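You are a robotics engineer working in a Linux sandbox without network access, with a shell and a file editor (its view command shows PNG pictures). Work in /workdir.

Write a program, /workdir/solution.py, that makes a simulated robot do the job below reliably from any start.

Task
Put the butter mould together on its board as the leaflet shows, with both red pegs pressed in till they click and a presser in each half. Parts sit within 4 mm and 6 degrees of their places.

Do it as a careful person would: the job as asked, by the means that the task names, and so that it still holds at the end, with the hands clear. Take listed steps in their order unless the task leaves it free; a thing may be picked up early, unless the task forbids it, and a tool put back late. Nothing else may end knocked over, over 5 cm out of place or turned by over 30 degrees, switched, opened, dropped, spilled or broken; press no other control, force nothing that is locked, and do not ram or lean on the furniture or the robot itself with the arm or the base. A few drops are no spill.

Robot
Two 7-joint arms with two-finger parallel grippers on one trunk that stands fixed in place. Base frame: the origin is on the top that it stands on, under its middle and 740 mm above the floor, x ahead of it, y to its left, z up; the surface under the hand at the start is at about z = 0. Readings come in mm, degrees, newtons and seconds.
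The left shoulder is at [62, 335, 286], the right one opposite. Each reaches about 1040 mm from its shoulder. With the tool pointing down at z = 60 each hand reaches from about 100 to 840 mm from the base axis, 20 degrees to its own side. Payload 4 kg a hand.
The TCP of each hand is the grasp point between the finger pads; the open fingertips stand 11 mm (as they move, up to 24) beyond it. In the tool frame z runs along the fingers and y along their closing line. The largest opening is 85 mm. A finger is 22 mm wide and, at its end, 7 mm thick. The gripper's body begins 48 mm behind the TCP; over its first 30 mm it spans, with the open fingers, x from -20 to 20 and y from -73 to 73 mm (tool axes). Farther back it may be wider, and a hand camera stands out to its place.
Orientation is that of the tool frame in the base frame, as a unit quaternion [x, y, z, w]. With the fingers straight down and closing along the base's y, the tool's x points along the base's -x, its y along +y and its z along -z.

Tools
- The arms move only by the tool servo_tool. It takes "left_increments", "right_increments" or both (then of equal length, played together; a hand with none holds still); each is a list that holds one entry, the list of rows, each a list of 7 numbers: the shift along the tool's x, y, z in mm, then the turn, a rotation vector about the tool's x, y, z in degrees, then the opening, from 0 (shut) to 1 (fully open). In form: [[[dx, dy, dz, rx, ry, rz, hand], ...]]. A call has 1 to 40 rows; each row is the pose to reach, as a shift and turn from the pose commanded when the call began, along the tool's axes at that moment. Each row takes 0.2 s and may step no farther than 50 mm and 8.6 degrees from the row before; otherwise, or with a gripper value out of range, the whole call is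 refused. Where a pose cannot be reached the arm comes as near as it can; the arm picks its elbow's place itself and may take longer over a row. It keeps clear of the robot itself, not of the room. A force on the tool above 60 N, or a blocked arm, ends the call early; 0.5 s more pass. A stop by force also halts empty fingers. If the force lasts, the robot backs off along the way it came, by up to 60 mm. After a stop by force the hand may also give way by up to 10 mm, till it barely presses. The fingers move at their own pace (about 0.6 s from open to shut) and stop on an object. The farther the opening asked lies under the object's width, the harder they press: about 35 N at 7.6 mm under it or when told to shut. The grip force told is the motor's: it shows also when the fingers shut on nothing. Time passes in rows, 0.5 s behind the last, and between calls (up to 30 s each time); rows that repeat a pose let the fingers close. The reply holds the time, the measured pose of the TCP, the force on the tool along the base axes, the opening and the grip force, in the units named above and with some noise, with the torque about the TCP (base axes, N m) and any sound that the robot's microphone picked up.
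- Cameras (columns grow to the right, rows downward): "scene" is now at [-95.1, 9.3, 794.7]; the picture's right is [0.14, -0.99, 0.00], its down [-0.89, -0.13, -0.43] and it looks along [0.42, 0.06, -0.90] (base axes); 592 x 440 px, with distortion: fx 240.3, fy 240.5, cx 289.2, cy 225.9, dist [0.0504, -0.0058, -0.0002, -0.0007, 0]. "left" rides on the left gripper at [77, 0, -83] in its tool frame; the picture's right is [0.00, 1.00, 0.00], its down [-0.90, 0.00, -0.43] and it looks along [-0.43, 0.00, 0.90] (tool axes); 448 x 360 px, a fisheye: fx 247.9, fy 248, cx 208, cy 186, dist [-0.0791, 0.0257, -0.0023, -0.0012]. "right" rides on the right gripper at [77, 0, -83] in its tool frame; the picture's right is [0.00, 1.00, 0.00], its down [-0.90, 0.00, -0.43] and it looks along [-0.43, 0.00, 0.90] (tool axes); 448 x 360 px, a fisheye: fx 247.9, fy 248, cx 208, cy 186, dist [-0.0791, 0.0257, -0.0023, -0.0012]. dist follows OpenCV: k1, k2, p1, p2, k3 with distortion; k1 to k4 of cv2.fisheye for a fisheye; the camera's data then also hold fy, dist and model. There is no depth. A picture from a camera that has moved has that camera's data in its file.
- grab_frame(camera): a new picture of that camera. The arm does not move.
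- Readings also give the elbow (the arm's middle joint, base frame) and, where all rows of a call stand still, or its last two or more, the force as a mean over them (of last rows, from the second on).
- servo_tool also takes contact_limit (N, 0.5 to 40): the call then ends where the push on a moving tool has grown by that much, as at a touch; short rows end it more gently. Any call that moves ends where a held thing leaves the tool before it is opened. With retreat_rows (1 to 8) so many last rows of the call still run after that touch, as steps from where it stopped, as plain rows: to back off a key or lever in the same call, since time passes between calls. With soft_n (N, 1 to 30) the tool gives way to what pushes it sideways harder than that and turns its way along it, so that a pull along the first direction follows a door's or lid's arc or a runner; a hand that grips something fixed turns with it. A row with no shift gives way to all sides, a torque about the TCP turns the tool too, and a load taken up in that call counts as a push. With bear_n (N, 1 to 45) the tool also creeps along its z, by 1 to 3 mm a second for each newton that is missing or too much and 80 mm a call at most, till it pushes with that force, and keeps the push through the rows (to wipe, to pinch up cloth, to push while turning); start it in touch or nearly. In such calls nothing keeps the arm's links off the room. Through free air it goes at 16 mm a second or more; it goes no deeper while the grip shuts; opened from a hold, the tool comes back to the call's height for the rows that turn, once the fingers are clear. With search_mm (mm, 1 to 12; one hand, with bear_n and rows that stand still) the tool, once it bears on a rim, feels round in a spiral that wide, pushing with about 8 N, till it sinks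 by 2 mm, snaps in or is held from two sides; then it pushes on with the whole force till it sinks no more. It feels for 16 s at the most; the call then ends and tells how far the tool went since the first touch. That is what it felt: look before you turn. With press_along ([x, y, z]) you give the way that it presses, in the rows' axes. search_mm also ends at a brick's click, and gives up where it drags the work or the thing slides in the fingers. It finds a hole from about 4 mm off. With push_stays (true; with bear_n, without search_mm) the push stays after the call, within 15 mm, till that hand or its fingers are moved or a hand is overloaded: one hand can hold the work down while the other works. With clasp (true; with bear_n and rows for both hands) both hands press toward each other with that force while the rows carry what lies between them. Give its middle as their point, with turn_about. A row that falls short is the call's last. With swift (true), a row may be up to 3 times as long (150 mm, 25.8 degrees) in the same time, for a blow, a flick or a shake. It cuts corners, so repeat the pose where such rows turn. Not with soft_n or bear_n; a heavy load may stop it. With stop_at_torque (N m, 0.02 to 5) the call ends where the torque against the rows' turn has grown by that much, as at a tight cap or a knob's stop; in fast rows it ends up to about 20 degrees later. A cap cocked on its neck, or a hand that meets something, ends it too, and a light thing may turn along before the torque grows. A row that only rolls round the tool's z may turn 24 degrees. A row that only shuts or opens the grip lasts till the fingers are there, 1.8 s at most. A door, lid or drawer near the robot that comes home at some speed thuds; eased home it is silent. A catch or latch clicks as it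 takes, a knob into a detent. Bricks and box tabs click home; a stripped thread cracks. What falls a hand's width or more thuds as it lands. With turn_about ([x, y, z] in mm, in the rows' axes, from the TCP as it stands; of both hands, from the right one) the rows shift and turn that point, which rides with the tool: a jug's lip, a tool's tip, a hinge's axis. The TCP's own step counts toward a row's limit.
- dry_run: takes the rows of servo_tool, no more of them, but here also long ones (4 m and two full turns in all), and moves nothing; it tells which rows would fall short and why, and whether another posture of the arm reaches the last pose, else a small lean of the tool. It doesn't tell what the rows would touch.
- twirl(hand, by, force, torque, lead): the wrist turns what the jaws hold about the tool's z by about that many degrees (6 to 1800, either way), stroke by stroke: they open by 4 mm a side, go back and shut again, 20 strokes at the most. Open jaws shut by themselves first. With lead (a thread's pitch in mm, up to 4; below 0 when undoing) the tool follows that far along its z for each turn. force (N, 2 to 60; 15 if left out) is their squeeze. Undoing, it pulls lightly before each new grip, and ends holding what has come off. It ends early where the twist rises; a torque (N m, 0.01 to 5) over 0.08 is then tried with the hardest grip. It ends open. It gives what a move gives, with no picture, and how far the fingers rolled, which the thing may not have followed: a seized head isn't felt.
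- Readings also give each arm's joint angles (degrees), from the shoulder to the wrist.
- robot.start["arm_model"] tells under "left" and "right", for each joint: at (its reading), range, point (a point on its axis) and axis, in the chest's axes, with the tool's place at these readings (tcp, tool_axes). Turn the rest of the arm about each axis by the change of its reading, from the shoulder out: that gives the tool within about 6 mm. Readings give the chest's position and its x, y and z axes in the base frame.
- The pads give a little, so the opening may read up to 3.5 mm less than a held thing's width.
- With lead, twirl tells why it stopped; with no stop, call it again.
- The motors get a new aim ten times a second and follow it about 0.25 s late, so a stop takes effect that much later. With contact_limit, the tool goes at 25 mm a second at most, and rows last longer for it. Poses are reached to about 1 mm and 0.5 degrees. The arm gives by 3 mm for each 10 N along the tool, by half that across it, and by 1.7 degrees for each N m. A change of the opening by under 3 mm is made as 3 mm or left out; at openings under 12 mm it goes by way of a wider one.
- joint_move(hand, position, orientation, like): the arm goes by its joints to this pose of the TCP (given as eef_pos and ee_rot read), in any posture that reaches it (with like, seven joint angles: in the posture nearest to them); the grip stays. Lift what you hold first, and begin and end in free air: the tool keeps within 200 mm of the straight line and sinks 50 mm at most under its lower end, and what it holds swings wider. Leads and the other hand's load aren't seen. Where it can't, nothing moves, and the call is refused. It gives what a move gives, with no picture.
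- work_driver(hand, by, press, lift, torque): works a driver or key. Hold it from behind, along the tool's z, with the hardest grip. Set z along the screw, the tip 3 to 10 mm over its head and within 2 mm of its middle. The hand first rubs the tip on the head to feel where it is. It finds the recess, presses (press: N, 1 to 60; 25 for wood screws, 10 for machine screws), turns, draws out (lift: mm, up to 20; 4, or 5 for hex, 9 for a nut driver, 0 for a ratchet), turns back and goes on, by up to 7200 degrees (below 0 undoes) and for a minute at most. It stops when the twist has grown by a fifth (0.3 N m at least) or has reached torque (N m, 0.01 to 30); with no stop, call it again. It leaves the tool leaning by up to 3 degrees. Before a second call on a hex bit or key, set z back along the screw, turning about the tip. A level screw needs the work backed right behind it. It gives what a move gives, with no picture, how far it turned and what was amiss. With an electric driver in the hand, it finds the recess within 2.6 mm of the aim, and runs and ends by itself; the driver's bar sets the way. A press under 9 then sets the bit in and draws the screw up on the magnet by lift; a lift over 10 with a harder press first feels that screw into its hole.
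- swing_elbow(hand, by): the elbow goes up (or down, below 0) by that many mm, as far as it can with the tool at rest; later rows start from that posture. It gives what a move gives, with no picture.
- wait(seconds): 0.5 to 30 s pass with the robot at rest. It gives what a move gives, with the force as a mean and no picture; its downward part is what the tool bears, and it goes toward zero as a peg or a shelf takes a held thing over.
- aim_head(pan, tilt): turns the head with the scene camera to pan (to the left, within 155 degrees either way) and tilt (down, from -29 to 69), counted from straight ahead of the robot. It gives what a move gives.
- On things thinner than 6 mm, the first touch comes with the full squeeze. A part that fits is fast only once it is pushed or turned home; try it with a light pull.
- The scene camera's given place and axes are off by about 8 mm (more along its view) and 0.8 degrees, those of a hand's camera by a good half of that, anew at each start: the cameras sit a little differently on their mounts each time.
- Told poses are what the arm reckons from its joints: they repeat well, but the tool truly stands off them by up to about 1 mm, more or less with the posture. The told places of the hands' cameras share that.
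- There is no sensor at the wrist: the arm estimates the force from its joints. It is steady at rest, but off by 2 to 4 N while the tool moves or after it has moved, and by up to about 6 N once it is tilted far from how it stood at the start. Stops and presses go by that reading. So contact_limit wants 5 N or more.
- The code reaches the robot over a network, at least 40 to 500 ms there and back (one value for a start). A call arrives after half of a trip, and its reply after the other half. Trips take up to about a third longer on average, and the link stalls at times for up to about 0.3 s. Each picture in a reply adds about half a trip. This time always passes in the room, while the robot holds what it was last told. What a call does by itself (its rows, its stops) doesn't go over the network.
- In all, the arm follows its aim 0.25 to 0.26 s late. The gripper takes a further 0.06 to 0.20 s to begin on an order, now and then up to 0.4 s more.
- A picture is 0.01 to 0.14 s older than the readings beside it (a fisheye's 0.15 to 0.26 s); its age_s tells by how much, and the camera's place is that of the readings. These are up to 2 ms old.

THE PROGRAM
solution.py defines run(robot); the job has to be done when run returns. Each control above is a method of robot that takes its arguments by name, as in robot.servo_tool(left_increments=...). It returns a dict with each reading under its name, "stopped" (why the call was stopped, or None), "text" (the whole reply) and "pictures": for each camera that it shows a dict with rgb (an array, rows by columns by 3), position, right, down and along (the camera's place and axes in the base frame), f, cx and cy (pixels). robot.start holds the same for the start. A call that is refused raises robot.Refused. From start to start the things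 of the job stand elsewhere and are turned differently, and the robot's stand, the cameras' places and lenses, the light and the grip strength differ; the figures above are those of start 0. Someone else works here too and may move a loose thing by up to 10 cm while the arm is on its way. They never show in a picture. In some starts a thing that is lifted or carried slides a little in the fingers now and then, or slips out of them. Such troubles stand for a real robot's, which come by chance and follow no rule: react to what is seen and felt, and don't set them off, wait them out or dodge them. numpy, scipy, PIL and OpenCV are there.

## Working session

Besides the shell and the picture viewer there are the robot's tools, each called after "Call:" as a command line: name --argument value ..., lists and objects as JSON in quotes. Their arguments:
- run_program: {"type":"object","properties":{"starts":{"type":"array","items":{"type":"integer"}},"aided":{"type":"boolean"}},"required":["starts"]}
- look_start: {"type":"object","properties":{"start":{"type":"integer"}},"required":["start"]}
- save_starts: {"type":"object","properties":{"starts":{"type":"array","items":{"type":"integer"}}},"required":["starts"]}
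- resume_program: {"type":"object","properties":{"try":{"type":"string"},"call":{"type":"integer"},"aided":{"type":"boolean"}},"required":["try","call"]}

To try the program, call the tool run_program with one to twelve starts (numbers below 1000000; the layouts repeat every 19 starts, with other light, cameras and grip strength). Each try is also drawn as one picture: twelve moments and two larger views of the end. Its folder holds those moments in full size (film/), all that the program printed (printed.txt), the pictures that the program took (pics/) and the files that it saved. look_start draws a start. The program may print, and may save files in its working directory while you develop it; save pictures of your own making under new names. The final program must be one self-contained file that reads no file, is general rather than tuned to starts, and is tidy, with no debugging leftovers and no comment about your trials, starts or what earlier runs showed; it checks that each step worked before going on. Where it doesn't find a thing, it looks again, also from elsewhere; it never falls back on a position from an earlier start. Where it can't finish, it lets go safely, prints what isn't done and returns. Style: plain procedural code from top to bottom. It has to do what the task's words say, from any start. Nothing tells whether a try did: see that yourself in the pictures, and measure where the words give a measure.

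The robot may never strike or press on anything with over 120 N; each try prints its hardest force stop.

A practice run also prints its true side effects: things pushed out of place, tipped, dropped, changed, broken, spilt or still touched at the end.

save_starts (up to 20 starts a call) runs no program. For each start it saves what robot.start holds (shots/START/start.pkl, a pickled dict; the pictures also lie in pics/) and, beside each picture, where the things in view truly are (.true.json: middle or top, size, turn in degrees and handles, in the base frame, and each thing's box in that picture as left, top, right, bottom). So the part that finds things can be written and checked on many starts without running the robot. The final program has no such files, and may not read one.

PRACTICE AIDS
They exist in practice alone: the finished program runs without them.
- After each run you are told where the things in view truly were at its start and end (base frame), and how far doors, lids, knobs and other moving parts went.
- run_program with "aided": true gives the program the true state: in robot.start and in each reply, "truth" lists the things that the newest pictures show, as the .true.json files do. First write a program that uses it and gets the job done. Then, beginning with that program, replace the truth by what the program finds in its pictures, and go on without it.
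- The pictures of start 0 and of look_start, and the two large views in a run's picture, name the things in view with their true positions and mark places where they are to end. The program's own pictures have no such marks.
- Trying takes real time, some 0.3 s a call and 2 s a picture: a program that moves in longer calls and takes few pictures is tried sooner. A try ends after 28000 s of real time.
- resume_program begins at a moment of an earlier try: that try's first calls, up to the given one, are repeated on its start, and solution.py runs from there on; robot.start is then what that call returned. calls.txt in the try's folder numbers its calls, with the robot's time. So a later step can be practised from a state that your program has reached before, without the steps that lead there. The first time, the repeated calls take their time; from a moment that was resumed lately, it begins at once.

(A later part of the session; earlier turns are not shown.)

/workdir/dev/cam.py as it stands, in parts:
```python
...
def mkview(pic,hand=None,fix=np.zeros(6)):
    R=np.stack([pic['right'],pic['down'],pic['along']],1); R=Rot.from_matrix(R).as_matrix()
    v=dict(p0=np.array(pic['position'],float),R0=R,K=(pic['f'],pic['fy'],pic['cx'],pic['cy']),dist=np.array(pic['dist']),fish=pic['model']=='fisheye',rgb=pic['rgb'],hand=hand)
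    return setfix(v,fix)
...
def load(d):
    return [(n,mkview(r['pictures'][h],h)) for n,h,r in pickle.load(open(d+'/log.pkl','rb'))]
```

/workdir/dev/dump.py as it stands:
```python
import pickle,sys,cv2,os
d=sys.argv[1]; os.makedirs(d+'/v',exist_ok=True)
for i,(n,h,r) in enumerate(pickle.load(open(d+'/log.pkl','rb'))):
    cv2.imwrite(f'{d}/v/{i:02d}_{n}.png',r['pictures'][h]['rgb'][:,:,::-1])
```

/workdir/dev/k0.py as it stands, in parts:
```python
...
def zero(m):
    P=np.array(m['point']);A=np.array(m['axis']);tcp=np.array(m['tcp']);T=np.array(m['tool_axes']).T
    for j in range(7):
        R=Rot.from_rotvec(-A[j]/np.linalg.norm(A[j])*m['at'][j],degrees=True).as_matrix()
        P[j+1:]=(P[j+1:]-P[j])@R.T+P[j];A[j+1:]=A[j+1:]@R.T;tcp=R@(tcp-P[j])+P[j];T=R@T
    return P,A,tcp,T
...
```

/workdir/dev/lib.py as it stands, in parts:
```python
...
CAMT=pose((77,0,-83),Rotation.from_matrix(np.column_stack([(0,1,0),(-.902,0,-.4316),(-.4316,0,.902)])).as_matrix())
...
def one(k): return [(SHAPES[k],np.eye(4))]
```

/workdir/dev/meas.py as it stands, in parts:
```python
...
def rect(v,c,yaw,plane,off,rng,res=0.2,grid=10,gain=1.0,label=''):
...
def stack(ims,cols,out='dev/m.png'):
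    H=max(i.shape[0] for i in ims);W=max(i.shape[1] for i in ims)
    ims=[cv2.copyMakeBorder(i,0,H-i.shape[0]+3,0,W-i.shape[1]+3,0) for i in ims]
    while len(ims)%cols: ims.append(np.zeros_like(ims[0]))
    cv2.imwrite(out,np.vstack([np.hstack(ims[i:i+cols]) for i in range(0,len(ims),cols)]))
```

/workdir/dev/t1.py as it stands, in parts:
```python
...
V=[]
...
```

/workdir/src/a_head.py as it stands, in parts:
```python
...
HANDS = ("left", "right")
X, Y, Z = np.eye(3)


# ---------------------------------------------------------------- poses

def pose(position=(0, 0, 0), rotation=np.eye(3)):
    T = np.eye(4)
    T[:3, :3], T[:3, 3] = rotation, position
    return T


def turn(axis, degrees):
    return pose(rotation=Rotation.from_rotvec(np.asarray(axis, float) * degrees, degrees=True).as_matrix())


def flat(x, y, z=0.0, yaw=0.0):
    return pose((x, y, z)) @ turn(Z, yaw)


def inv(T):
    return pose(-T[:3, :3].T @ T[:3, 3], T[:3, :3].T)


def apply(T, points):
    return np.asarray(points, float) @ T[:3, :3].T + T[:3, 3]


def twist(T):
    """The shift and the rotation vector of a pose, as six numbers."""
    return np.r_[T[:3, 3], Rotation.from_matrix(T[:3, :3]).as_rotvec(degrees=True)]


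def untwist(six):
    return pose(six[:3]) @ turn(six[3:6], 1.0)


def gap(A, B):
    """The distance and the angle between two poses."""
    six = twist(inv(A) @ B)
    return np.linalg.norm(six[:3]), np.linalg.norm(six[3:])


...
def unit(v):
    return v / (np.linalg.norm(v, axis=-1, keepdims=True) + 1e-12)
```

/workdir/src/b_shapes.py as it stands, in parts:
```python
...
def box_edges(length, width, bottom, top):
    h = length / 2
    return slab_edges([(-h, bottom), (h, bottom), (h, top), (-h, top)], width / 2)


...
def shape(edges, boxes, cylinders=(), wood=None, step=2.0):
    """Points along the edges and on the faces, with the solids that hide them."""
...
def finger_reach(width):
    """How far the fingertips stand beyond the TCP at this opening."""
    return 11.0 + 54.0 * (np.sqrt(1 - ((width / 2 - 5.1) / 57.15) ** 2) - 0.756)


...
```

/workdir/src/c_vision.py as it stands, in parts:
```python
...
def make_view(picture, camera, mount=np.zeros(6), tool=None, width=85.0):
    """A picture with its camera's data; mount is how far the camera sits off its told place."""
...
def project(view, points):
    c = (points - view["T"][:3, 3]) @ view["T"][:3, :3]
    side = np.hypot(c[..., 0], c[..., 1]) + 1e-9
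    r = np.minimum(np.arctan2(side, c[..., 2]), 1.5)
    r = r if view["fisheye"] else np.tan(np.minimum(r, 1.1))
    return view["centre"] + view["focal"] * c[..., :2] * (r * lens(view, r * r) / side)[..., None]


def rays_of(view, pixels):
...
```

Call:
run_program --starts '[0]' --aided true

```text
start 0: the program ran to its end; ended at 55 s after 47 calls; force stops 0; side effects: none; picture: runs/005_start0/film.png
truly, at the start (base frame, mm): mould board middle [184.0, 118.0, 14.0], turned 82.0 degrees; carved plate middle [357.0, 173.0, 8.0], turned 123.0 degrees; long side board middle [429.0, -217.0, 36.0], turned -98.0 degrees; thick end board middle [354.0, 314.0, 28.0], turned -107.0 degrees; butter presser middle [158.0, -141.0, 34.0], turned 140.0 degrees; long side board middle [481.0, -224.0, 36.0], turned -98.0 degrees; thick end board middle [175.0, 372.0, 28.0], turned 98.0 degrees; butter presser middle [460.0, -399.0, 34.0], turned 17.0 degrees; thin divider middle [378.0, -209.0, 28.0], turned -98.0 degrees; locking peg middle [235.0, -348.0, 50.0], turned -87.0 degrees; locking peg middle [285.0, -345.0, 50.0], turned -87.0 degrees; cream crock middle [620.0, -420.0, 59.0], turned -90.0 degrees; leaflet middle [637.0, 24.0, 133.0], turned -89.0 degrees; draining rack middle [429.0, -217.0, 10.0], turned -98.0 degrees; peg block middle [260.0, -347.0, 23.0], turned -87.0 degrees
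truly, at the end (base frame, mm): mould board middle [184.0, 118.0, 14.0], turned 82.0 degrees; carved plate middle [357.0, 173.0, 8.0], turned 123.0 degrees; long side board middle [429.0, -217.0, 36.0], turned -98.0 degrees; thick end board middle [354.0, 314.0, 28.0], turned -107.0 degrees; butter presser middle [158.0, -141.0, 34.0], turned 140.0 degrees; long side board middle [481.0, -224.0, 36.0], turned -98.0 degrees; thick end board middle [175.0, 372.0, 28.0], turned 98.0 degrees; butter presser middle [460.0, -399.0, 34.0], turned 17.0 degrees; thin divider middle [378.0, -209.0, 28.0], turned -98.0 degrees; locking peg middle [235.0, -348.0, 50.0], turned -87.0 degrees; locking peg middle [285.0, -345.0, 50.0], turned -87.0 degrees; draining rack middle [429.0, -217.0, 10.0], turned -98.0 degrees; leaflet middle [637.0, 24.0, 133.0], turned -89.0 degrees; peg block middle [260.0, -347.0, 23.0], turned -87.0 degrees; cream crock middle [620.0, -420.0, 59.0], turned -90.0 degrees; butter crock middle [620.0, 420.0, 59.0], turned -90.0 degrees

left_joint angles: [34.2, 9.9, 5.9, 100.8, -1.0, 69.3, -27.8]
left_elbow: [123.0, 294.0, 699.8]
right_eef_pos: [379.6, -59.7, 329.7]
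right_ee_rot: [0.598, -0.598, -0.378, -0.378]
right_ft_force: [1.4, -1.7, -0.5]
right_mean force: [1.44, -1.67, -0.46]
right_moment: [0.0, 0.27, 0.46]
right_width: 85.1
right_grasp_force: 0.0
right_joint angles: [0.0, 14.5, 2.3, 122.8, -71.2, 73.4, -44.9]
right_elbow: [166.0, -335.0, 693.0]
left joints allow a turn about the tool's z of: [210.0, -150.0]
chest position: [-0.0, -0.2, 285.7]
chest axes: [[1.0, 0.0, 0.0], [0.0, 1.0, 0.0], [0.0, 0.0, 1.0]]
head pan, tilt: [8.2, 64.7]
right -> [ 380. -260.  330.] err [ 0.3 -0.8  1.1] 0.2 None pics [] q [-4.9, 4.7, 11.0, 105.1, -29.9, 80.9, -66.3] t 33.0
[380.4, 149.5, 279.9] [1.0, -0.002, 0.001, 0.0] [0.2, -0.4, 0.7]
[380.4, 149.5, 279.9] [1.0, -0.002, 0.001, 0.0] [0.1, -0.5, 0.8]
[380.4, 149.5, 279.9] [1.0, -0.002, 0.001, 0.0] [0.0, -0.3, 0.8]
[0, 0, 0, 0, 0, 0] [380.4, 149.5, 279.9] [0.   0.11 0.23] [0.1, -0.2, 0.6] 37.2
[0, 0, 0, 0, 0, 0] [380.4, 149.5, 279.9] [0.   0.11 0.23] [0.2, -0.4, 0.8] 38.2
[0.3, 0, 0, 0, 0, 0] [380.4, 149.5, 279.9] [0.   0.11 0.23] [0.0, -0.3, 0.8] 39.2
[0.3, 0, 0, 0, 0, 0] [380.4, 149.5, 279.9] [0.   0.11 0.23] [0.1, -0.3, 0.7] 40.2
[0.3, 0, 0, 0, 0, 0] [381.6, 149.7, 280.0] [0.   0.11 0.23] [0.2, -0.7, 0.6] 41.2
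[0.3, 0, 0, 0, 0, 0] [381.6, 149.6, 280.0] [0.   0.11 0.23] [0.0, -0.9, 0.6] 42.1
[0, 0.5, 0, 0, 0, 0] [381.6, 149.6, 280.0] [0.   0.11 0.23] [0.2, -0.6, 0.5] 43.1
[0, 0.5, 0, 0, 0, 0] [381.4, 148.7, 279.6] [0.   0.11 0.23] [0.6, -0.9, 0.5] 44.1
[0, -0.5, 0, 0, 0, 0] [381.4, 148.8, 279.7] [0.   0.11 0.23] [0.8, -0.9, 0.4] 45.1
[0, -0.5, 0, 0, 0, 0] [381.4, 149.6, 280.0] [0.   0.11 0.23] [0.3, -1.2, 1.1] 46.1
[0, 0, 0, 0, 0, 0.3] [381.4, 149.5, 280.0] [0.   0.11 0.23] [0.2, -1.3, 1.2] 47.1
[0, 0, 0, 0, 0, 0.3] [381.3, 149.6, 279.9] [0.   0.11 0.69] [0.4, -1.8, 1.7] 48.1
[0, 0, 0, 0, 0, -0.3] [381.3, 149.5, 279.9] [0.   0.11 0.69] [0.6, -1.6, 1.6] 49.0
[0, 0, 10, 0, 0, 0] [381.7, 149.6, 269.5] [ 0.11 -0.    0.23] [-0.9, -1.0, 1.3] 50.0
[0, 0, 10, 0, 0, 0] [382.0, 149.4, 260.2] [0.   0.11 0.23] [0.2, -0.5, 0.6] 51.0
[0, 0, 10, 0, 0, 0] [381.6, 150.0, 249.6] [ 0.11 -0.    0.23] [0.1, 0.3, 0.8] 52.0
[0, 0, -30, 0, 0, 0] [381.7, 150.0, 279.6] [0.   0.11 0.23] [-1.1, -1.4, -1.3] 53.0
[0, 0, 30, 0, 0, 0] [381.5, 149.9, 249.7] [ 0.11 -0.    0.23] [-0.6, -0.3, 0.6] 54.0
[0, 0, -30, 0, 0, 0] [381.4, 150.0, 280.3] [0.   0.11 0.23] [-1.1, -0.8, 1.2] 55.0
```

```bash
cd /workdir; cat > dev/m4.py <<'E'
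import sys; sys.path.insert(0,'dev')
from meas import *
FX=pickle.load(open('dev/fix0.pkl','rb'))
L=pickle.load(open('runs/005_start0/log.pkl','rb'))
ims=[]
for i,yaw,pl in ((0,0,'xz'),(3,0,'xz'),(4,0,'xz')):
    n,h,r=L[i]; v=mkview(r['pictures'][h],h,FX[h]); p=np.array(r['state']['left_eef_pos']); v['p']=v['p']-[0,0,p[2]]
    ims.append(rect(v,p,yaw,pl,0,(-120,120,-40,260),.42,grid=20,gain=1.8,label=str(r['state']['left_width'])))
stack(ims,3)
E
python3 dev/m4.py; python3 dev/dump.py runs/005_start0; head -c 1500 runs/005_start0/printed.txt | tail -c 700
```

```text
q [26.4, 10.1, -3.3, 100.6, 0.6, 69.4, 60.3] t 19.4
8.8
left -> [380. 150. 280.] err [-0.1  0.1  0.4] 0.2 None pics [] q [34.1, 9.9, 6.0, 100.7, -1.2, 69.6, -27.7] t 23.0
left -> [380. 150. 280.] err [ 0.1 -0.3 -0.1] 0.4 None pics [] q [34.3, 9.7, 5.9, 100.9, -0.9, 69.1, -28.1] t 24.8
85.1
left -> [380. 150. 280.] err [ 0.2 -0.2  0. ] 0.3 None pics [] q [34.1, 10.0, 6.0, 100.6, -1.2, 69.6, -27.7] t 26.8
51.3
left -> [380. 150. 280.] err [-0.6  0.5  0.2] 0.4 None pics [] q [34.2, 9.7, 6.0, 101.0, -1.0, 69.3, -28.3] t 28.9
22.4
left -> [380. 150. 280.] err [ 0.4 -0.5 -0.1] 0.3 None pics [] q [34.2, 9.9, 5.9, 100.8, -1.0, 69.3, -27.8] t 30.9
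8.8
time_s: 30.9
left_eef_pos: [380.4, 149.5, 279.9]
```

View /workdir/dev/m.png

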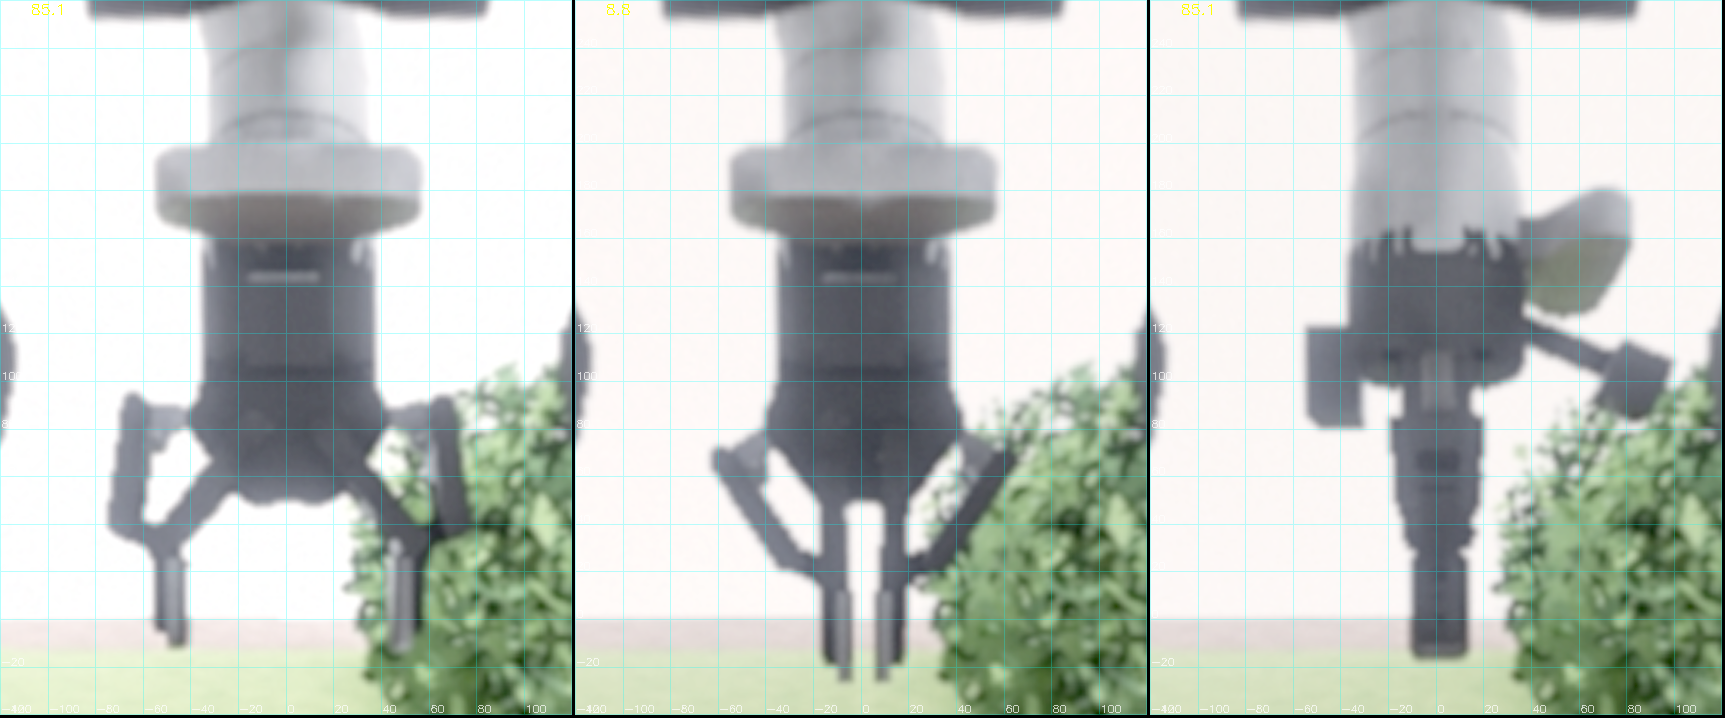

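```bash
cd /workdir; cat > dev/t3.py <<'E'
__name__='x'
exec(open('/workdir/dev/t1.py').read())
# told camera relative to tool
for i in (0,1,2,3,4):
    s=pickle.load(open(f'shots/{i}/start.pkl','rb'))
    for h in HANDS:
        T=pose(s[h+'_eef_pos'],Rotation.from_quat(s[h+'_ee_rot']).as_matrix()); print(i,h,twist(inv(CAMT)@inv(T)@make_view(s['pictures'][h],h)['told']))
for n,h,r in pickle.load(open('runs/005_start0/log.pkl','rb'))[3:7]:
    s=r['state'];T=pose(s[h+'_eef_pos'],Rotation.from_quat(s[h+'_ee_rot']).as_matrix()); print(h,twist(inv(CAMT)@inv(T)@make_view(r['pictures'][h],h)['told']))
LL=[make_view(r['pictures'][h],h,FX[h]) for n,h,r in pickle.load(open('runs/003_start0/log.pkl','rb'))]
def tri(obs):
    A=0;b=0
    for v,uv in obs:
        d=rays_of(v,np.array(uv,float)); M=np.eye(3)-np.outer(d,d); A=A+M; b=b+M@v['T'][:3,3]
    return np.linalg.solve(A,b)
def f(x,y,ox=0,oy=0): return (447-((x-ox+.5)/2-.5),359-((y-oy+.5)/2-.5))
TL=inv(flat(637,24,0,-89))
print('top-left',apply(TL,tri([(LL[1],f(1152,138,896)),(LL[2],f(72,908,0,720))])))
print('bottom-left',apply(TL,tri([(LL[0],f(204,562)),(LL[5],f(297,707)),(LL[9],f(264,1259,0,720))])))
print('bottom-right',apply(TL,tri([(LL[0],f(765,556)),(LL[11],f(1760,1217,896,720))])))
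def wire(im,v,T,lo,hi,sc,col=(0,255,255)):
    for a,b,*_ in box_edges(hi[0]-lo[0],hi[1]-lo[1],lo[2],hi[2]):
        c=np.array([(lo[0]+hi[0])/2,(lo[1]+hi[1])/2,0]); P=apply(T,np.linspace(a,b,20)+c); uv=(project(v,P)+.5)*sc
        cv2.polylines(im,[uv.astype(np.int32)],False,col,1,cv2.LINE_AA)
ims=[]
for v in (V[40],V[41],V[38]):
    im=cv2.resize(v['rgb'][:,:,::-1],None,fx=1.3,fy=1.3,interpolation=cv2.INTER_CUBIC)
    wire(im,v,np.eye(4),(-45,-45,0),(45,45,55),1.3); wire(im,v,np.eye(4),(-70,-22,65),(70,22,95),1.3,(0,255,0)); wire(im,v,turn(Y,-10),(-20,-20,100),(20,20,800),1.3,(255,0,255))
    for y in (330,-330): wire(im,v,flat(60,y),(-46,-46,0),(46,46,330),1.3)
    wire(im,v,flat(620,-420),(-58,-58,0),(58,58,118),1.3);wire(im,v,flat(620,420),(-58,-58,0),(58,58,118),1.3)
    wire(im,v,np.eye(4),(-100,-600,-1),(700,600,0),1.3,(0,0,255))
    ims.append(im)
stack(ims,3)
E
python3 dev/t3.py
```

```text
0 left [ 0.9   0.23  0.22  0.05 -0.02 -0.1 ]
0 right [-0.57  0.71  0.28  0.05 -0.01 -0.03]
1 left [ 0.7   0.73  0.57  0.18 -0.06  0.01]
1 right [-0.98  0.32  0.2   0.19 -0.09 -0.06]
2 left [-0.4  -0.36  0.05  0.08 -0.07 -0.04]
2 right [ 0.65  0.    0.22  0.09 -0.03  0.01]
3 left [ 0.79  0.33  0.32  0.1  -0.03  0.04]
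3 right [-0.8   0.59  0.39  0.08 -0.03  0.  ]
4 left [ 0.3   0.86  0.52 -0.    0.04 -0.01]
4 right [-1.3   0.09  0.04 -0.02 -0.01 -0.03]
right [-0.6   0.05 -0.69  0.1   0.03 -0.08]
right [-0.49  0.26 -0.76  0.21  0.    0.03]
left [-0.75 -0.2  -0.03  0.11  0.08 -0.06]
right [-0.49  0.26 -0.76  0.21  0.    0.03]
top-left [-197.25   42.08  268.5 ]
bottom-left [-210.81  -95.73    5.14]
bottom-right [212.59 -95.34   3.26]
```

View /workdir/dev/m.png

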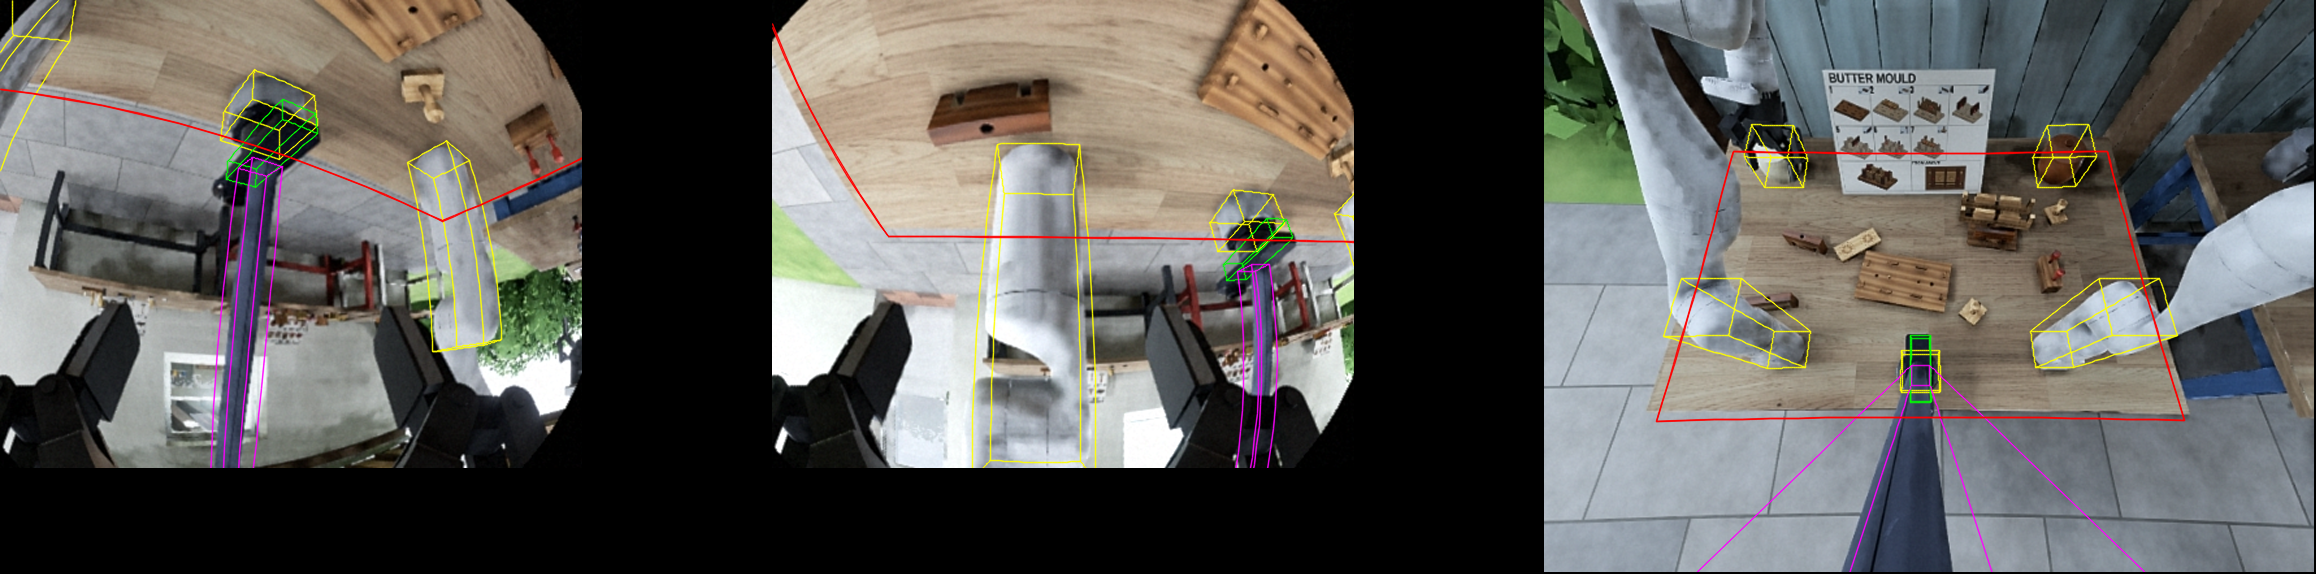

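```bash
cd /workdir; cat > src/e_arms.py <<'E'

# ---------------------------------------------------------------- kinematics

def arm_at_zero(start, hand):
    """The arm's joint points, axes and tool pose in the base frame with all joints at zero."""
    chest, model = pose(start["chest position"], np.array(start["chest axes"], float).T), start["arm_model"][hand]
    points, axes = apply(chest, model["point"]), unit(np.array(model["axis"], float) @ chest[:3, :3].T)
    tool = chest @ pose(model["tcp"], Rotation.from_matrix(np.array(model["tool_axes"], float).T).as_matrix())
    for j in range(7):
        back = pose(points[j]) @ turn(axes[j], -model["at"][j]) @ pose(-points[j])
        points[j + 1:], axes[j + 1:], tool = apply(back, points[j + 1:]), axes[j + 1:] @ back[:3, :3].T, back @ tool
    return dict(points=np.vstack([points, tool[:3, 3]]), axes=axes, rotation=tool[:3, :3],
                limits=np.array(model["range"], float), shoulder=np.r_[points[0, :2], points[1, 2]])


def forward(arm, joints):
    """For rows of joint angles: the joints' points with the TCP, their axes, and the tool's poses."""
    joints = np.radians(np.atleast_2d(joints))
    R = np.tile(np.eye(3), (len(joints), 1, 1))
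    points, axes = np.tile(arm["points"], (len(joints), 1, 1)), np.empty((len(joints), 7, 3))
    for j in range(7):
        axes[:, j] = R @ arm["axes"][j]
        R = R @ Rotation.from_rotvec(joints[:, j, None] * arm["axes"][j]).as_matrix()
        points[:, j + 1] = points[:, j] + R @ (arm["points"][j + 1] - arm["points"][j])
    tools = np.tile(np.eye(4), (len(joints), 1, 1))
    tools[:, :3, :3], tools[:, :3, 3] = R @ arm["rotation"], points[:, 7]
    return points, axes, tools


def joint_room(arm, joints):
    return np.minimum(joints - arm["limits"][:, 0], arm["limits"][:, 1] - joints).min(-1)


def follow(arm, joints, T, rounds=5):
    """The joint angles nearest to these that put the tool at T, and whether they do."""
    joints = np.array(np.atleast_2d(joints), float)
    for k in range(rounds + 1):
        points, axes, tools = forward(arm, joints)
        spin = Rotation.from_matrix(T[:3, :3] @ tools[:, :3, :3].transpose(0, 2, 1)).as_rotvec()
        miss = np.hstack([T[:3, 3] - points[:, 7], 200 * spin])
        if k < rounds:
            J = np.concatenate([np.cross(axes, points[:, 7:] - points[:, :7]), 200 * axes], 2)
            step = J @ np.linalg.solve(J.transpose(0, 2, 1) @ J + 25 * np.eye(6), miss[..., None])
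            joints += np.degrees(np.clip(step[..., 0], -0.3, 0.3))
    return joints, np.linalg.norm(miss, axis=1) < 1


def postures(arm, T):
    """Joint angles with the elbow up that put the tool at T, with their costs."""
    heights = arm["points"][:, 2]
    upper, fore = heights[3] - heights[1], heights[5] - heights[3]
    to_wrist = T[:3, 3] - T[:3, 2] * (heights[7] - heights[5]) - arm["shoulder"]
    span, way = np.linalg.norm(to_wrist), unit(to_wrist)
    bend = (span ** 2 - upper ** 2 - fore ** 2) / (2 * upper * fore)
    if not -0.83 < bend < 0.97:
        return np.zeros((0, 7)), np.zeros(0)
    swivel, up = np.radians([0, -12, 12, -25, 25, -40, 40])[:, None], unit(Z - way * way[2])
    along = (span ** 2 + upper ** 2 - fore ** 2) / (2 * span)
    elbow = way * along + np.sqrt(upper ** 2 - along ** 2) * (np.cos(swivel) * up + np.sin(swivel) * np.cross(way, up))
    hinge = unit(np.cross(elbow, to_wrist))
    links = [np.stack([np.cross(hinge, z), hinge, z], 2) for z in (unit(elbow), unit(to_wrist - elbow))]
    shoulder, wrist = euler_zyz(links[0]), euler_zyz(links[1].transpose(0, 2, 1) @ T[:3, :3] @ arm["rotation"].T)
    joints = np.column_stack([shoulder, np.full(len(wrist), np.degrees(np.arccos(bend))), wrist])
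    joints, reached = follow(arm, joints * np.sign(arm["axes"].sum(1)), T, 3)
    joints = (joints + 180) % 360 - 180
    room = joint_room(arm, joints)
    cost = 0.3 * np.degrees(np.abs(swivel[:, 0])) + 0.05 * np.abs(joints[:, 4]) + 2 * np.maximum(12 - room, 0)
    keep = reached & (room > 3) & (np.abs(joints[:, 4]) < 100)
    return joints[keep], cost[keep]


def euler_zyz(R):
    """Turns about z, y and z that make up each rotation, with the first or last kept small."""
    first, last = np.arctan2(R[:, 1, 2], R[:, 0, 2]), np.arctan2(R[:, 2, 1], -R[:, 2, 0])
    return np.degrees(np.column_stack([first, np.arccos(np.clip(R[:, 2, 2], -1, 1)), last]))

E
python3 - <<'E'
s=open('/workdir/src/e_arms.py').read()
s=s.replace('''    joints = np.column_stack([shoulder, np.full''','''    backward = np.abs(shoulder[:, 2]) > 90
    shoulder[backward] = shoulder[backward] * (1, -1, 1) + (180, 0, 180)
    joints = np.column_stack([shoulder, np.full''').replace('''that make up each rotation, with the first or last kept small."""''','''that make up each rotation."""''')
s+='''
# ---------------------------------------------------------------- clearance
# The moving parts of the robot are balls (x, y, z, radius); what they must miss are posed boxes.

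def hand_balls(width):
    tip, y = finger_reach(width), width / 2
    finger = [(x, y + 3.5, tip - 3.5, 3.6) for x in (-7.5, 0, 7.5)]
    finger += [(x, y + 6.5, tip - back, 6.8) for x in (-4.5, 4.5) for back in (13, 22, 31, 40)]
    finger += [(x, y + out, tip - back, 9) for x in (-6, 6) for out, back in ((8, 50), (24, 52))]
    finger += [(x, out, z, 13) for x in (-7, 7) for out, z in ((40 + 0.55 * y, tip - 72), (55 + 0.2 * y, tip - 92))]
    body = [(0, 0, -68, 22), (0, 18, -70, 22), (0, -18, -70, 22), (-44, 0, -96, 20), (-44, 0, -112, 20),
            (82, 0, -100, 25), (55, 0, -115, 15), (55, 28, -155, 31), (55, -28, -155, 31),
            (0, 0, -115, 42), (0, 0, -160, 42), (0, 0, -205, 42), (0, 0, -250, 45), (0, 0, -300, 52)]
    return np.array(finger + [(x, -y, z, r) for x, y, z, r in finger] + body, float)


def part_balls(kind, T):
    """Small balls that outline a part at a pose."""
    points = SHAPES[kind]["points"]
    points = points[::len(points) // 70 + 1]
    return np.column_stack([apply(T, points), np.full(len(points), 2.0)])


def posed_balls(balls, tools):
    """Balls that ride with the tool, at each of its poses: (pose, ball, 4)."""
    tools = np.reshape(tools, (-1, 4, 4))
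    centres = np.einsum("nij,mj->nmi", tools[:, :3, :3], balls[:, :3]) + tools[:, None, :3, 3]
    return np.concatenate([centres, np.broadcast_to(balls[:, 3:], centres.shape[:2] + (1,))], 2)


def link_balls(points):
    """Balls along the upper arm and the forearm, from rows of joint points."""
    shares = np.linspace(0.2, 1, 5)[:, None]
    centres = np.concatenate([points[:, None, a] + shares * (points[:, None, b] - points[:, None, a])
                              for a, b in ((1, 3), (3, 5))], 1)
    return np.concatenate([centres, np.full(centres.shape[:2] + (1,), 52.0)], 2)


def box_clearance(balls, boxes):
    """For each row of balls the least distance to the boxes (pose, low, high); below 0 inside one."""
    least = np.full(len(balls), 300.0)
    for T, low, high in boxes:
        beyond = np.abs(apply(inv(T), balls[..., :3]) - (np.add(low, high)) / 2) - np.subtract(high, low) / 2
        distance = np.linalg.norm(np.maximum(beyond, 0), axis=-1) + np.minimum(beyond.max(-1), 0)
        least = np.minimum(least, (distance - balls[..., 3]).min(1))
    return least


def ball_clearance(balls, others):
    apart = np.linalg.norm(balls[:, :, None, :3] - others[:, :3], axis=-1)
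    return (apart - balls[:, :, None, 3] - others[:, 3]).min((1, 2))


def boxes_of(form, T):
    return [(T, low, high) for low, high in form["hulls"]]
'''
open('/workdir/src/e_arms.py','w').write(s)
E
cat > dev/t4.py <<'E'
exec(open('/workdir/dev/lib.py').read())
s=pickle.load(open('shots/0/start.pkl','rb'))
A={h:arm_at_zero(s,h) for h in HANDS}
DOWN=pose(rotation=np.diag([-1.,1,-1]))
for h in HANDS:
    print(forward(A[h],s[h+'_joint angles'])[2][0,:3,3],s[h+'_eef_pos'])
t=time.time()
for p,yaw in (((260,-349,260),-87),((430,-212,60),-98),((175,372,60),0),((300,-335,60),0),((300,-335,60),20)):
    q,c=postures(A['right'],flat(*p,yaw)@DOWN); print(p,yaw); print(np.column_stack([q,c]).round(0))
print(time.time()-t)
E
python3 dev/t4.py
```

```text
[452.48  80.6  320.39] [452.8, 80.5, 320.2]
[ 521.12 -400.36  306.01] [520.8, -400.5, 305.7]
(260, -349, 260) -87
[[ -5. -12.   0. 126.   0.  66.  99.   0.]
 [-44. -13. -29. 125.  -7.  67. 111.   4.]
 [ 33. -15.  29. 127.   8.  67.  86.   4.]
 [-70. -19. -46. 125. -14.  69. 125.   8.]
 [ 58. -21.  45. 127.  16.  69.  72.   8.]
 [-89. -27. -52. 125. -22.  74. 139.  13.]
 [ 76. -30.  51. 127.  24.  74.  57.  13.]]
(430, -212, 60) -98
[[ 17.  33.  -0. 116.   0.  31.  64.   0.]
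 [ 33.  34.  21. 117. -22.  33.  86.   5.]
 [  3.  35. -21. 116.  22.  33.  43.   5.]
 [ 46.  38.  42. 118. -40.  39. 103.   9.]
 [-10.  40. -40. 115.  41.  39.  25.  10.]
 [ 57.  46.  60. 118. -54.  50. 117.  15.]
 [-20.  49. -58. 115.  56.  50.  12.  15.]]
(175, 372, 60) 0
[[ 81.  72.  -0.  26.   0.  82.  99.   0.]
 [ 83.  72.  13.  27. -12.  82. 103.   4.]
 [ 78.  73. -12.  26.  12.  82.  96.   4.]
 [ 86.  72.  26.  27. -25.  83. 106.   9.]
 [ 76.  74. -26.  25.  25.  83.  93.   9.]
 [ 89.  74.  41.  27. -40.  85. 109.  14.]
 [ 74.  76. -41.  25.  40.  85.  90.  14.]]
(300, -335, 60) 0
[[-38.  32. -49. 142.  59.  28. 118.  28.]
 [-47.  43. -66. 142.  68.  42. 106.  32.]]
(300, -335, 60) 20
[[-38.  32. -49. 142.  59.  28. 138.  28.]
 [-47.  43. -66. 142.  68.  42. 126.  32.]]
0.00773167610168457
```

```bash
cd /workdir; python3 - <<'E'
s=open('src/e_arms.py').read()
s+='''

def column_balls(arm):
    x, y, z = arm["shoulder"]
    return np.array([(x, y, h, 49) for h in range(15, 230, 30)] + [(x, y, z, 66)], float)


MAST = np.array([(0, 0, 20, 50), (-45, 0, 80, 30), (0, 0, 80, 30), (45, 0, 80, 30), (-95, 0, 795, 80)]
                + [(-0.176 * z, 0, z, 30) for z in range(110, 800, 35)], float)


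def arm_balls(job, hand, joints):
    points, _, tools = forward(job["arms"][hand], joints)
    return np.concatenate([link_balls(points), posed_balls(hand_balls(85.0), tools)], 1)


def tool_clearance(job, tools, balls, skip=()):
    """How far the balls that ride with the tool stay from everything but the arms' moving links."""
    balls = posed_balls(balls, tools)
    things = [box for thing in job["things"] if not any(thing is t for t in skip) and thing["pose"] is not None
              for box in boxes_of(SHAPES[thing["kind"]], thing["pose"])]
    fixed = np.vstack([MAST] + [column_balls(arm) for arm in job["arms"].values()])
    return np.min([(balls[..., 2] - balls[..., 3]).min(1), box_clearance(balls, things),
                   box_clearance(balls, job["room"]) - 8, ball_clearance(balls, fixed) - 10], axis=0)


def link_clearance(job, hand, joints):
    balls = link_balls(forward(job["arms"][hand], joints)[0])
    fixed = np.vstack([MAST, column_balls(job["arms"][other(hand)])])
    return np.minimum(box_clearance(balls, job["room"]) - 8, ball_clearance(balls, fixed) - 10)


def other(hand):
    return HANDS[hand == "left"]


def shifted(T, shift):
    return pose(shift) @ T


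def spaced(keys):
    """Joint angles from key to key in steps of a few degrees."""
    path = [keys[0]]
    for a, b in zip(keys, keys[1:]):
        count = int((np.abs(b - a) / (2.5, 2.5, 2.5, 3, 5, 4, 6)).max()) + 1
        path += list(np.linspace(a, b, count + 1)[1:])
    return np.array(path)


def route(job, hand, start, goal, balls, skip=(), partner=None):
    """A clear path of joint angles: direct, else by way of higher and folded postures. None without one."""
    arm = job["arms"][hand]
    ends = forward(arm, [start, goal])[2]
    for height, radius in ((0, 900), (40, 900), (120, 560), (150, 400), (170, 270), (330, 200)):
        keys = [start]
        for joints, T in zip((start, goal), ends):
            out = (T[:3, 3] - arm["shoulder"]) * (1, 1, 0)
            inward = unit(out) * min(radius - np.linalg.norm(out), 0)
            rise = max(height + ends[:, 2, 3].max() * (radius > 600) + 190 * (radius < 600) - T[2, 3], 0) * (height > 0)
            keys.append(follow(arm, joints, shifted(T, inward + rise * Z), 8)[0][0])
        path = spaced(keys + [goal])
        points, _, tools = forward(arm, path)
        riding = posed_balls(balls, tools)
        lowest = (riding[..., 2] - riding[..., 3]).min(1)
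        if joint_room(arm, path[1:]).min() < min(2, joint_room(arm, start)) or lowest.min() < min(
                SAFE_HEIGHT, lowest[0], lowest[-1]) - 8:
            continue
        clear = np.minimum(tool_clearance(job, tools, balls, skip), link_clearance(job, hand, path))
        if partner is not None:
            clear = np.minimum(clear, ball_clearance(np.concatenate([riding, link_balls(points)], 1), partner) - 10)
        if clear.min() > min(10, clear[0] - 1, max(clear[-1] - 1, 0)):
            return path
    return None

'''
open('src/e_arms.py','w').write(s)
s=open('src/a_head.py').read()
s=s.replace('X, Y, Z = np.eye(3)\n','''X, Y, Z = np.eye(3)
OPEN = 85.0  # the gripper's largest opening
SAFE_HEIGHT = 125.0  # over everything on the table but the leaflet
''')
open('src/a_head.py','w').write(s)
E
cat > src/f_motion.py <<'E'

# ---------------------------------------------------------------- moving

DOWN = pose(rotation=np.diag([-1.0, 1.0, -1.0]))
CAMERA = pose((77, 0, -83), Rotation.from_matrix(np.column_stack([Y, (-0.902, 0, -0.4316), (-0.4316, 0, 0.902)])).as_matrix())


def note(job, reply):
    """Keeps the readings of a reply."""
    for hand in HANDS:
        if hand + "_eef_pos" in reply:
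            job["tool"][hand] = pose(reply[hand + "_eef_pos"], Rotation.from_quat(reply[hand + "_ee_rot"]).as_matrix())
            job["joints"][hand] = np.array(reply[hand + "_joint angles"], float)
            job["width"][hand] = float(reply[hand + "_width"])
            job["force"][hand] = np.array(reply[hand + "_ft_force"], float)
    job["clicks"] += "click" in reply["text"]
    return reply


def rows_through(start, poses, step):
    """The poses of the rows that lead through these poses, none farther than step from the last."""
    rows, last = [], start
    for k, T in enumerate(poses):
        if k + 1 < len(poses) and max(np.divide(gap(last, poses[k + 1]), (step, 7.5))) < 1:
            continue
        six = twist(inv(last) @ T)
        count = int(max(np.divide(gap(last, T), (step, 7.5)))) + 1
        rows += [last @ untwist(six * (j + 1) / count) for j in range(count)]
        last = T
    return rows


def increments(job, hand, rows):
    start = inv(job["aim"][hand])
    return {hand + "_increments": [[[*map(float, twist(start @ T)), float(job["opening"][hand] / OPEN)] for T in rows]]}


def glide(job, hand, poses, opening=None, step=40.0, rest=1, **options):
    """Moves the tool through the poses. Gives why it was stopped, or None; unguarded, a stop is a fault."""
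    if opening is not None:
        job["opening"][hand] = float(np.clip(opening, 0, OPEN))
    rows = rows_through(job["aim"][hand], poses, step)
    rows += rows[-1:] * rest
    while rows:
        count = next((k for k, T in enumerate(rows[:40]) if gap(job["aim"][hand], T)[1] > 150), 40)
        reply = note(job, job["robot"].servo_tool(**increments(job, hand, rows[:count]), **options))
        aim, rows = rows[:count][-1], rows[count:]
        off = twist(inv(aim) @ job["tool"][hand])
        astray = reply["stopped"] or np.linalg.norm(off[:3]) > 5 or np.linalg.norm(off[3:]) > 3
        job["aim"][hand] = aim @ untwist(off * (1.0 if astray else 0.0 if options else 0.35))
        if astray and not options:
            raise RuntimeError(f"the {hand} arm didn't get there ({reply['stopped'] or 'it fell short'})")
        if astray:
            return reply["stopped"] or "it fell short"
    return None


def set_opening(job, hand, opening):
    glide(job, hand, [job["aim"][hand]], opening, rest=2)


def reachable(job, hand, poses):
    """Asks the robot whether the tool can pass through these poses from where it is."""
    rows = poses[::-1][::len(poses) // 30 + 1][::-1]
    return "short" not in job["robot"].dry_run(**increments(job, hand, rows))["text"]


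def move_by_joints(job, hand, joints, T):
    reply = note(job, job["robot"].joint_move(
        hand=hand, position=T[:3, 3].tolist(), orientation=Rotation.from_matrix(T[:3, :3]).as_quat().tolist(),
        like=joints.tolist()))
    job["aim"][hand] = job["tool"][hand]
    if reply["stopped"]:
        raise RuntimeError(f"the {hand} arm was stopped ({reply['stopped']})")


def riding_balls(job, hand):
    """The hand's balls, with those of what it holds."""
    balls, held = hand_balls(job["width"][hand]), job["held"][hand]
    return np.vstack([balls, part_balls(held["kind"], held["in_hand"])]) if held else balls


def travel(job, hand, T, goal, opening=None, may_park=True):
    """Takes the tool to T in the posture goal along a clear path, with the other arm out of its way."""
    start, balls = job["joints"][hand], riding_balls(job, hand)
    partner = lambda: arm_balls(job, other(hand), job["joints"][other(hand)])[0]
    path = route(job, hand, start, goal, balls, partner=partner())
    if path is None and may_park:
        path = route(job, hand, start, goal, balls)
        if path is not None:
            make_way(job, other(hand), path)
            path = route(job, hand, start, goal, balls, partner=partner())
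    if path is None:
        raise RuntimeError(f"no clear way for the {hand} arm")
    tools = list(forward(job["arms"][hand], path)[2][1:-1]) + [T]
    if reachable(job, hand, tools):
        glide(job, hand, tools, opening, step=32.0 if job["held"][hand] else 45.0)
        if np.abs(job["joints"][hand] - goal)[[3, 4, 5, 6]].max() > 12:
            move_by_joints(job, hand, goal, T)
        return
    for k in np.linspace(0, len(tools), len(tools) // 10 + 2)[1:].astype(int):
        move_by_joints(job, hand, path[k], tools[k - 1])
    glide(job, hand, [T], opening)


def station(job, hand, bearing, radius, height, roll):
    """A tool pose about the arm's shoulder, fingers down; bearing counts outward from straight ahead."""
    x, y, _ = job["arms"][hand]["shoulder"]
    return flat(x, y, height, bearing * np.sign(y)) @ flat(radius, 0, 0, 180 + roll) @ DOWN


def best_posture(job, hand, T, balls):
    """The best clear posture with the tool at T, or None."""
    if tool_clearance(job, T, balls)[0] < 10:
        return None
    joints, cost = postures(job["arms"][hand], T)
    if len(joints):
        cost = np.where(link_clearance(job, hand, joints) > 10, cost, np.inf)
    return joints[cost.argmin()] if np.isfinite(cost).any() else None


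def make_way(job, hand, path):
    """Folds this arm away if it is near the joint path that the other arm is going to take."""
    swept = arm_balls(job, other(hand), path[::-1][::len(path) // 12 + 1])
    swept[:, 10:, 3] += 45.0 * bool(job["held"][other(hand)])
    room = lambda joints: min(ball_clearance(swept, arm_balls(job, hand, joints)[0]).min(), 110)
    now, balls, options = job["joints"][hand], riding_balls(job, hand), []
    if room(now) > 60:
        return
    for bearing in range(-150, 151, 25):
        for roll in (-90, 0, 90):
            T = station(job, hand, bearing, 240, 300, roll)
            joints = best_posture(job, hand, T, balls)
            if joints is not None and room(joints) > room(now):
                options.append((np.abs(joints - now)[[0, 6]] @ (0.1, 0.03) - room(joints), T, joints))
    partner = arm_balls(job, other(hand), job["joints"][other(hand)])[0]
    for _, T, joints in sorted(options, key=lambda option: option[0]):
        if route(job, hand, now, joints, balls, partner=partner) is not None:
            return travel(job, hand, T, joints, may_park=False)


def look(job, camera):
    return view_of(job, camera, job["robot"].grab_frame(camera=camera)["pictures"][camera])


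def view_of(job, camera, picture):
    return make_view(picture, camera, job["mount"][camera], job["tool"].get(camera), job["width"].get(camera))


def new_job(robot):
    job = dict(robot=robot, arms={hand: arm_at_zero(robot.start, hand) for hand in HANDS}, tool={}, joints={},
               width={}, force={}, clicks=0, things=[], room=[], opening=dict.fromkeys(HANDS, OPEN),
               held=dict.fromkeys(HANDS), mount={camera: np.zeros(6) for camera in HANDS + ("scene",)})
    note(job, robot.start)
    job["aim"] = dict(job["tool"])
    return job

E
cat > dev/dbg.py <<'E'


# ---- development hooks
import pickle, time, traceback
_LOG = []
_look = look
def look(job, camera):
    reply = job["robot"].grab_frame(camera=camera)
    picture = reply["pictures"][camera]
    _LOG.append(dict(camera=camera, picture=picture, tool=job["tool"].get(camera), width=job["width"].get(camera),
                     mount=job["mount"][camera].copy(), joints=dict(job["joints"]), truth=reply.get("truth"),
                     things=[{k: (v.copy() if hasattr(v, "copy") else v) for k, v in t.items() if k in ("kind", "pose", "in_hand", "place", "placed")} for t in job["things"]],
                     stack=[f.name for f in traceback.extract_stack()][-4:-1]))
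    with open("log.pkl", "ab") as f:
        pickle.dump(_LOG[-1], f)
    print(f"   [pic {len(_LOG) - 1} {camera} {'/'.join(_LOG[-1]['stack'])}]")
    return view_of(job, camera, picture)
E
cat > dev/collect.py <<'E'
def run(robot):
    job = new_job(robot)
    tr = {t["name"]: t for t in robot.start["truth"]}
    L = flat(*tr["leaflet"]["centre"][:2], 0, tr["leaflet"]["yaw"])
    wy = -140 if tr["leaflet"]["yaw"] < -120 else -90
    job["room"] = [(L @ pose((0, -95, 3)) @ turn(X, -27), (-210, 0, 0), (210, 150, 297)),
                   (flat(*tr["leaflet"]["centre"][:2], 0, wy), (-3000, 110, -500), (3000, 900, 2000))]
    look(job, "scene")
    for hand in HANDS:
        for bearings in ((-35, -45, -25, -55), (35, 20, 50, 5, -10, -80)):
            for b in bearings:
                Ts = [station(job, hand, b, 330, 280, roll) for roll in ((-90, 90) if bearings[0] < 0 else (135, -45))]
                qs = [best_posture(job, hand, T, hand_balls(85)) for T in Ts]
                if any(q is None for q in qs): continue
                pairs = sorted(zip(Ts, qs), key=lambda p: abs(p[1][6] - job["joints"][hand][6]))
                try:
                    for T, q in pairs:
                        travel(job, hand, T, q)
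                        print(hand, b, q.round(), job["joints"][hand], gap(T, job["tool"][hand]))
                        look(job, hand)
                    break
                except (RuntimeError, robot.Refused) as e:
                    print(hand, b, e)
    look(job, "scene")
E
cat src/[a-y]_*.py dev/dbg.py dev/collect.py > solution.py
```

```text
(no output)
```

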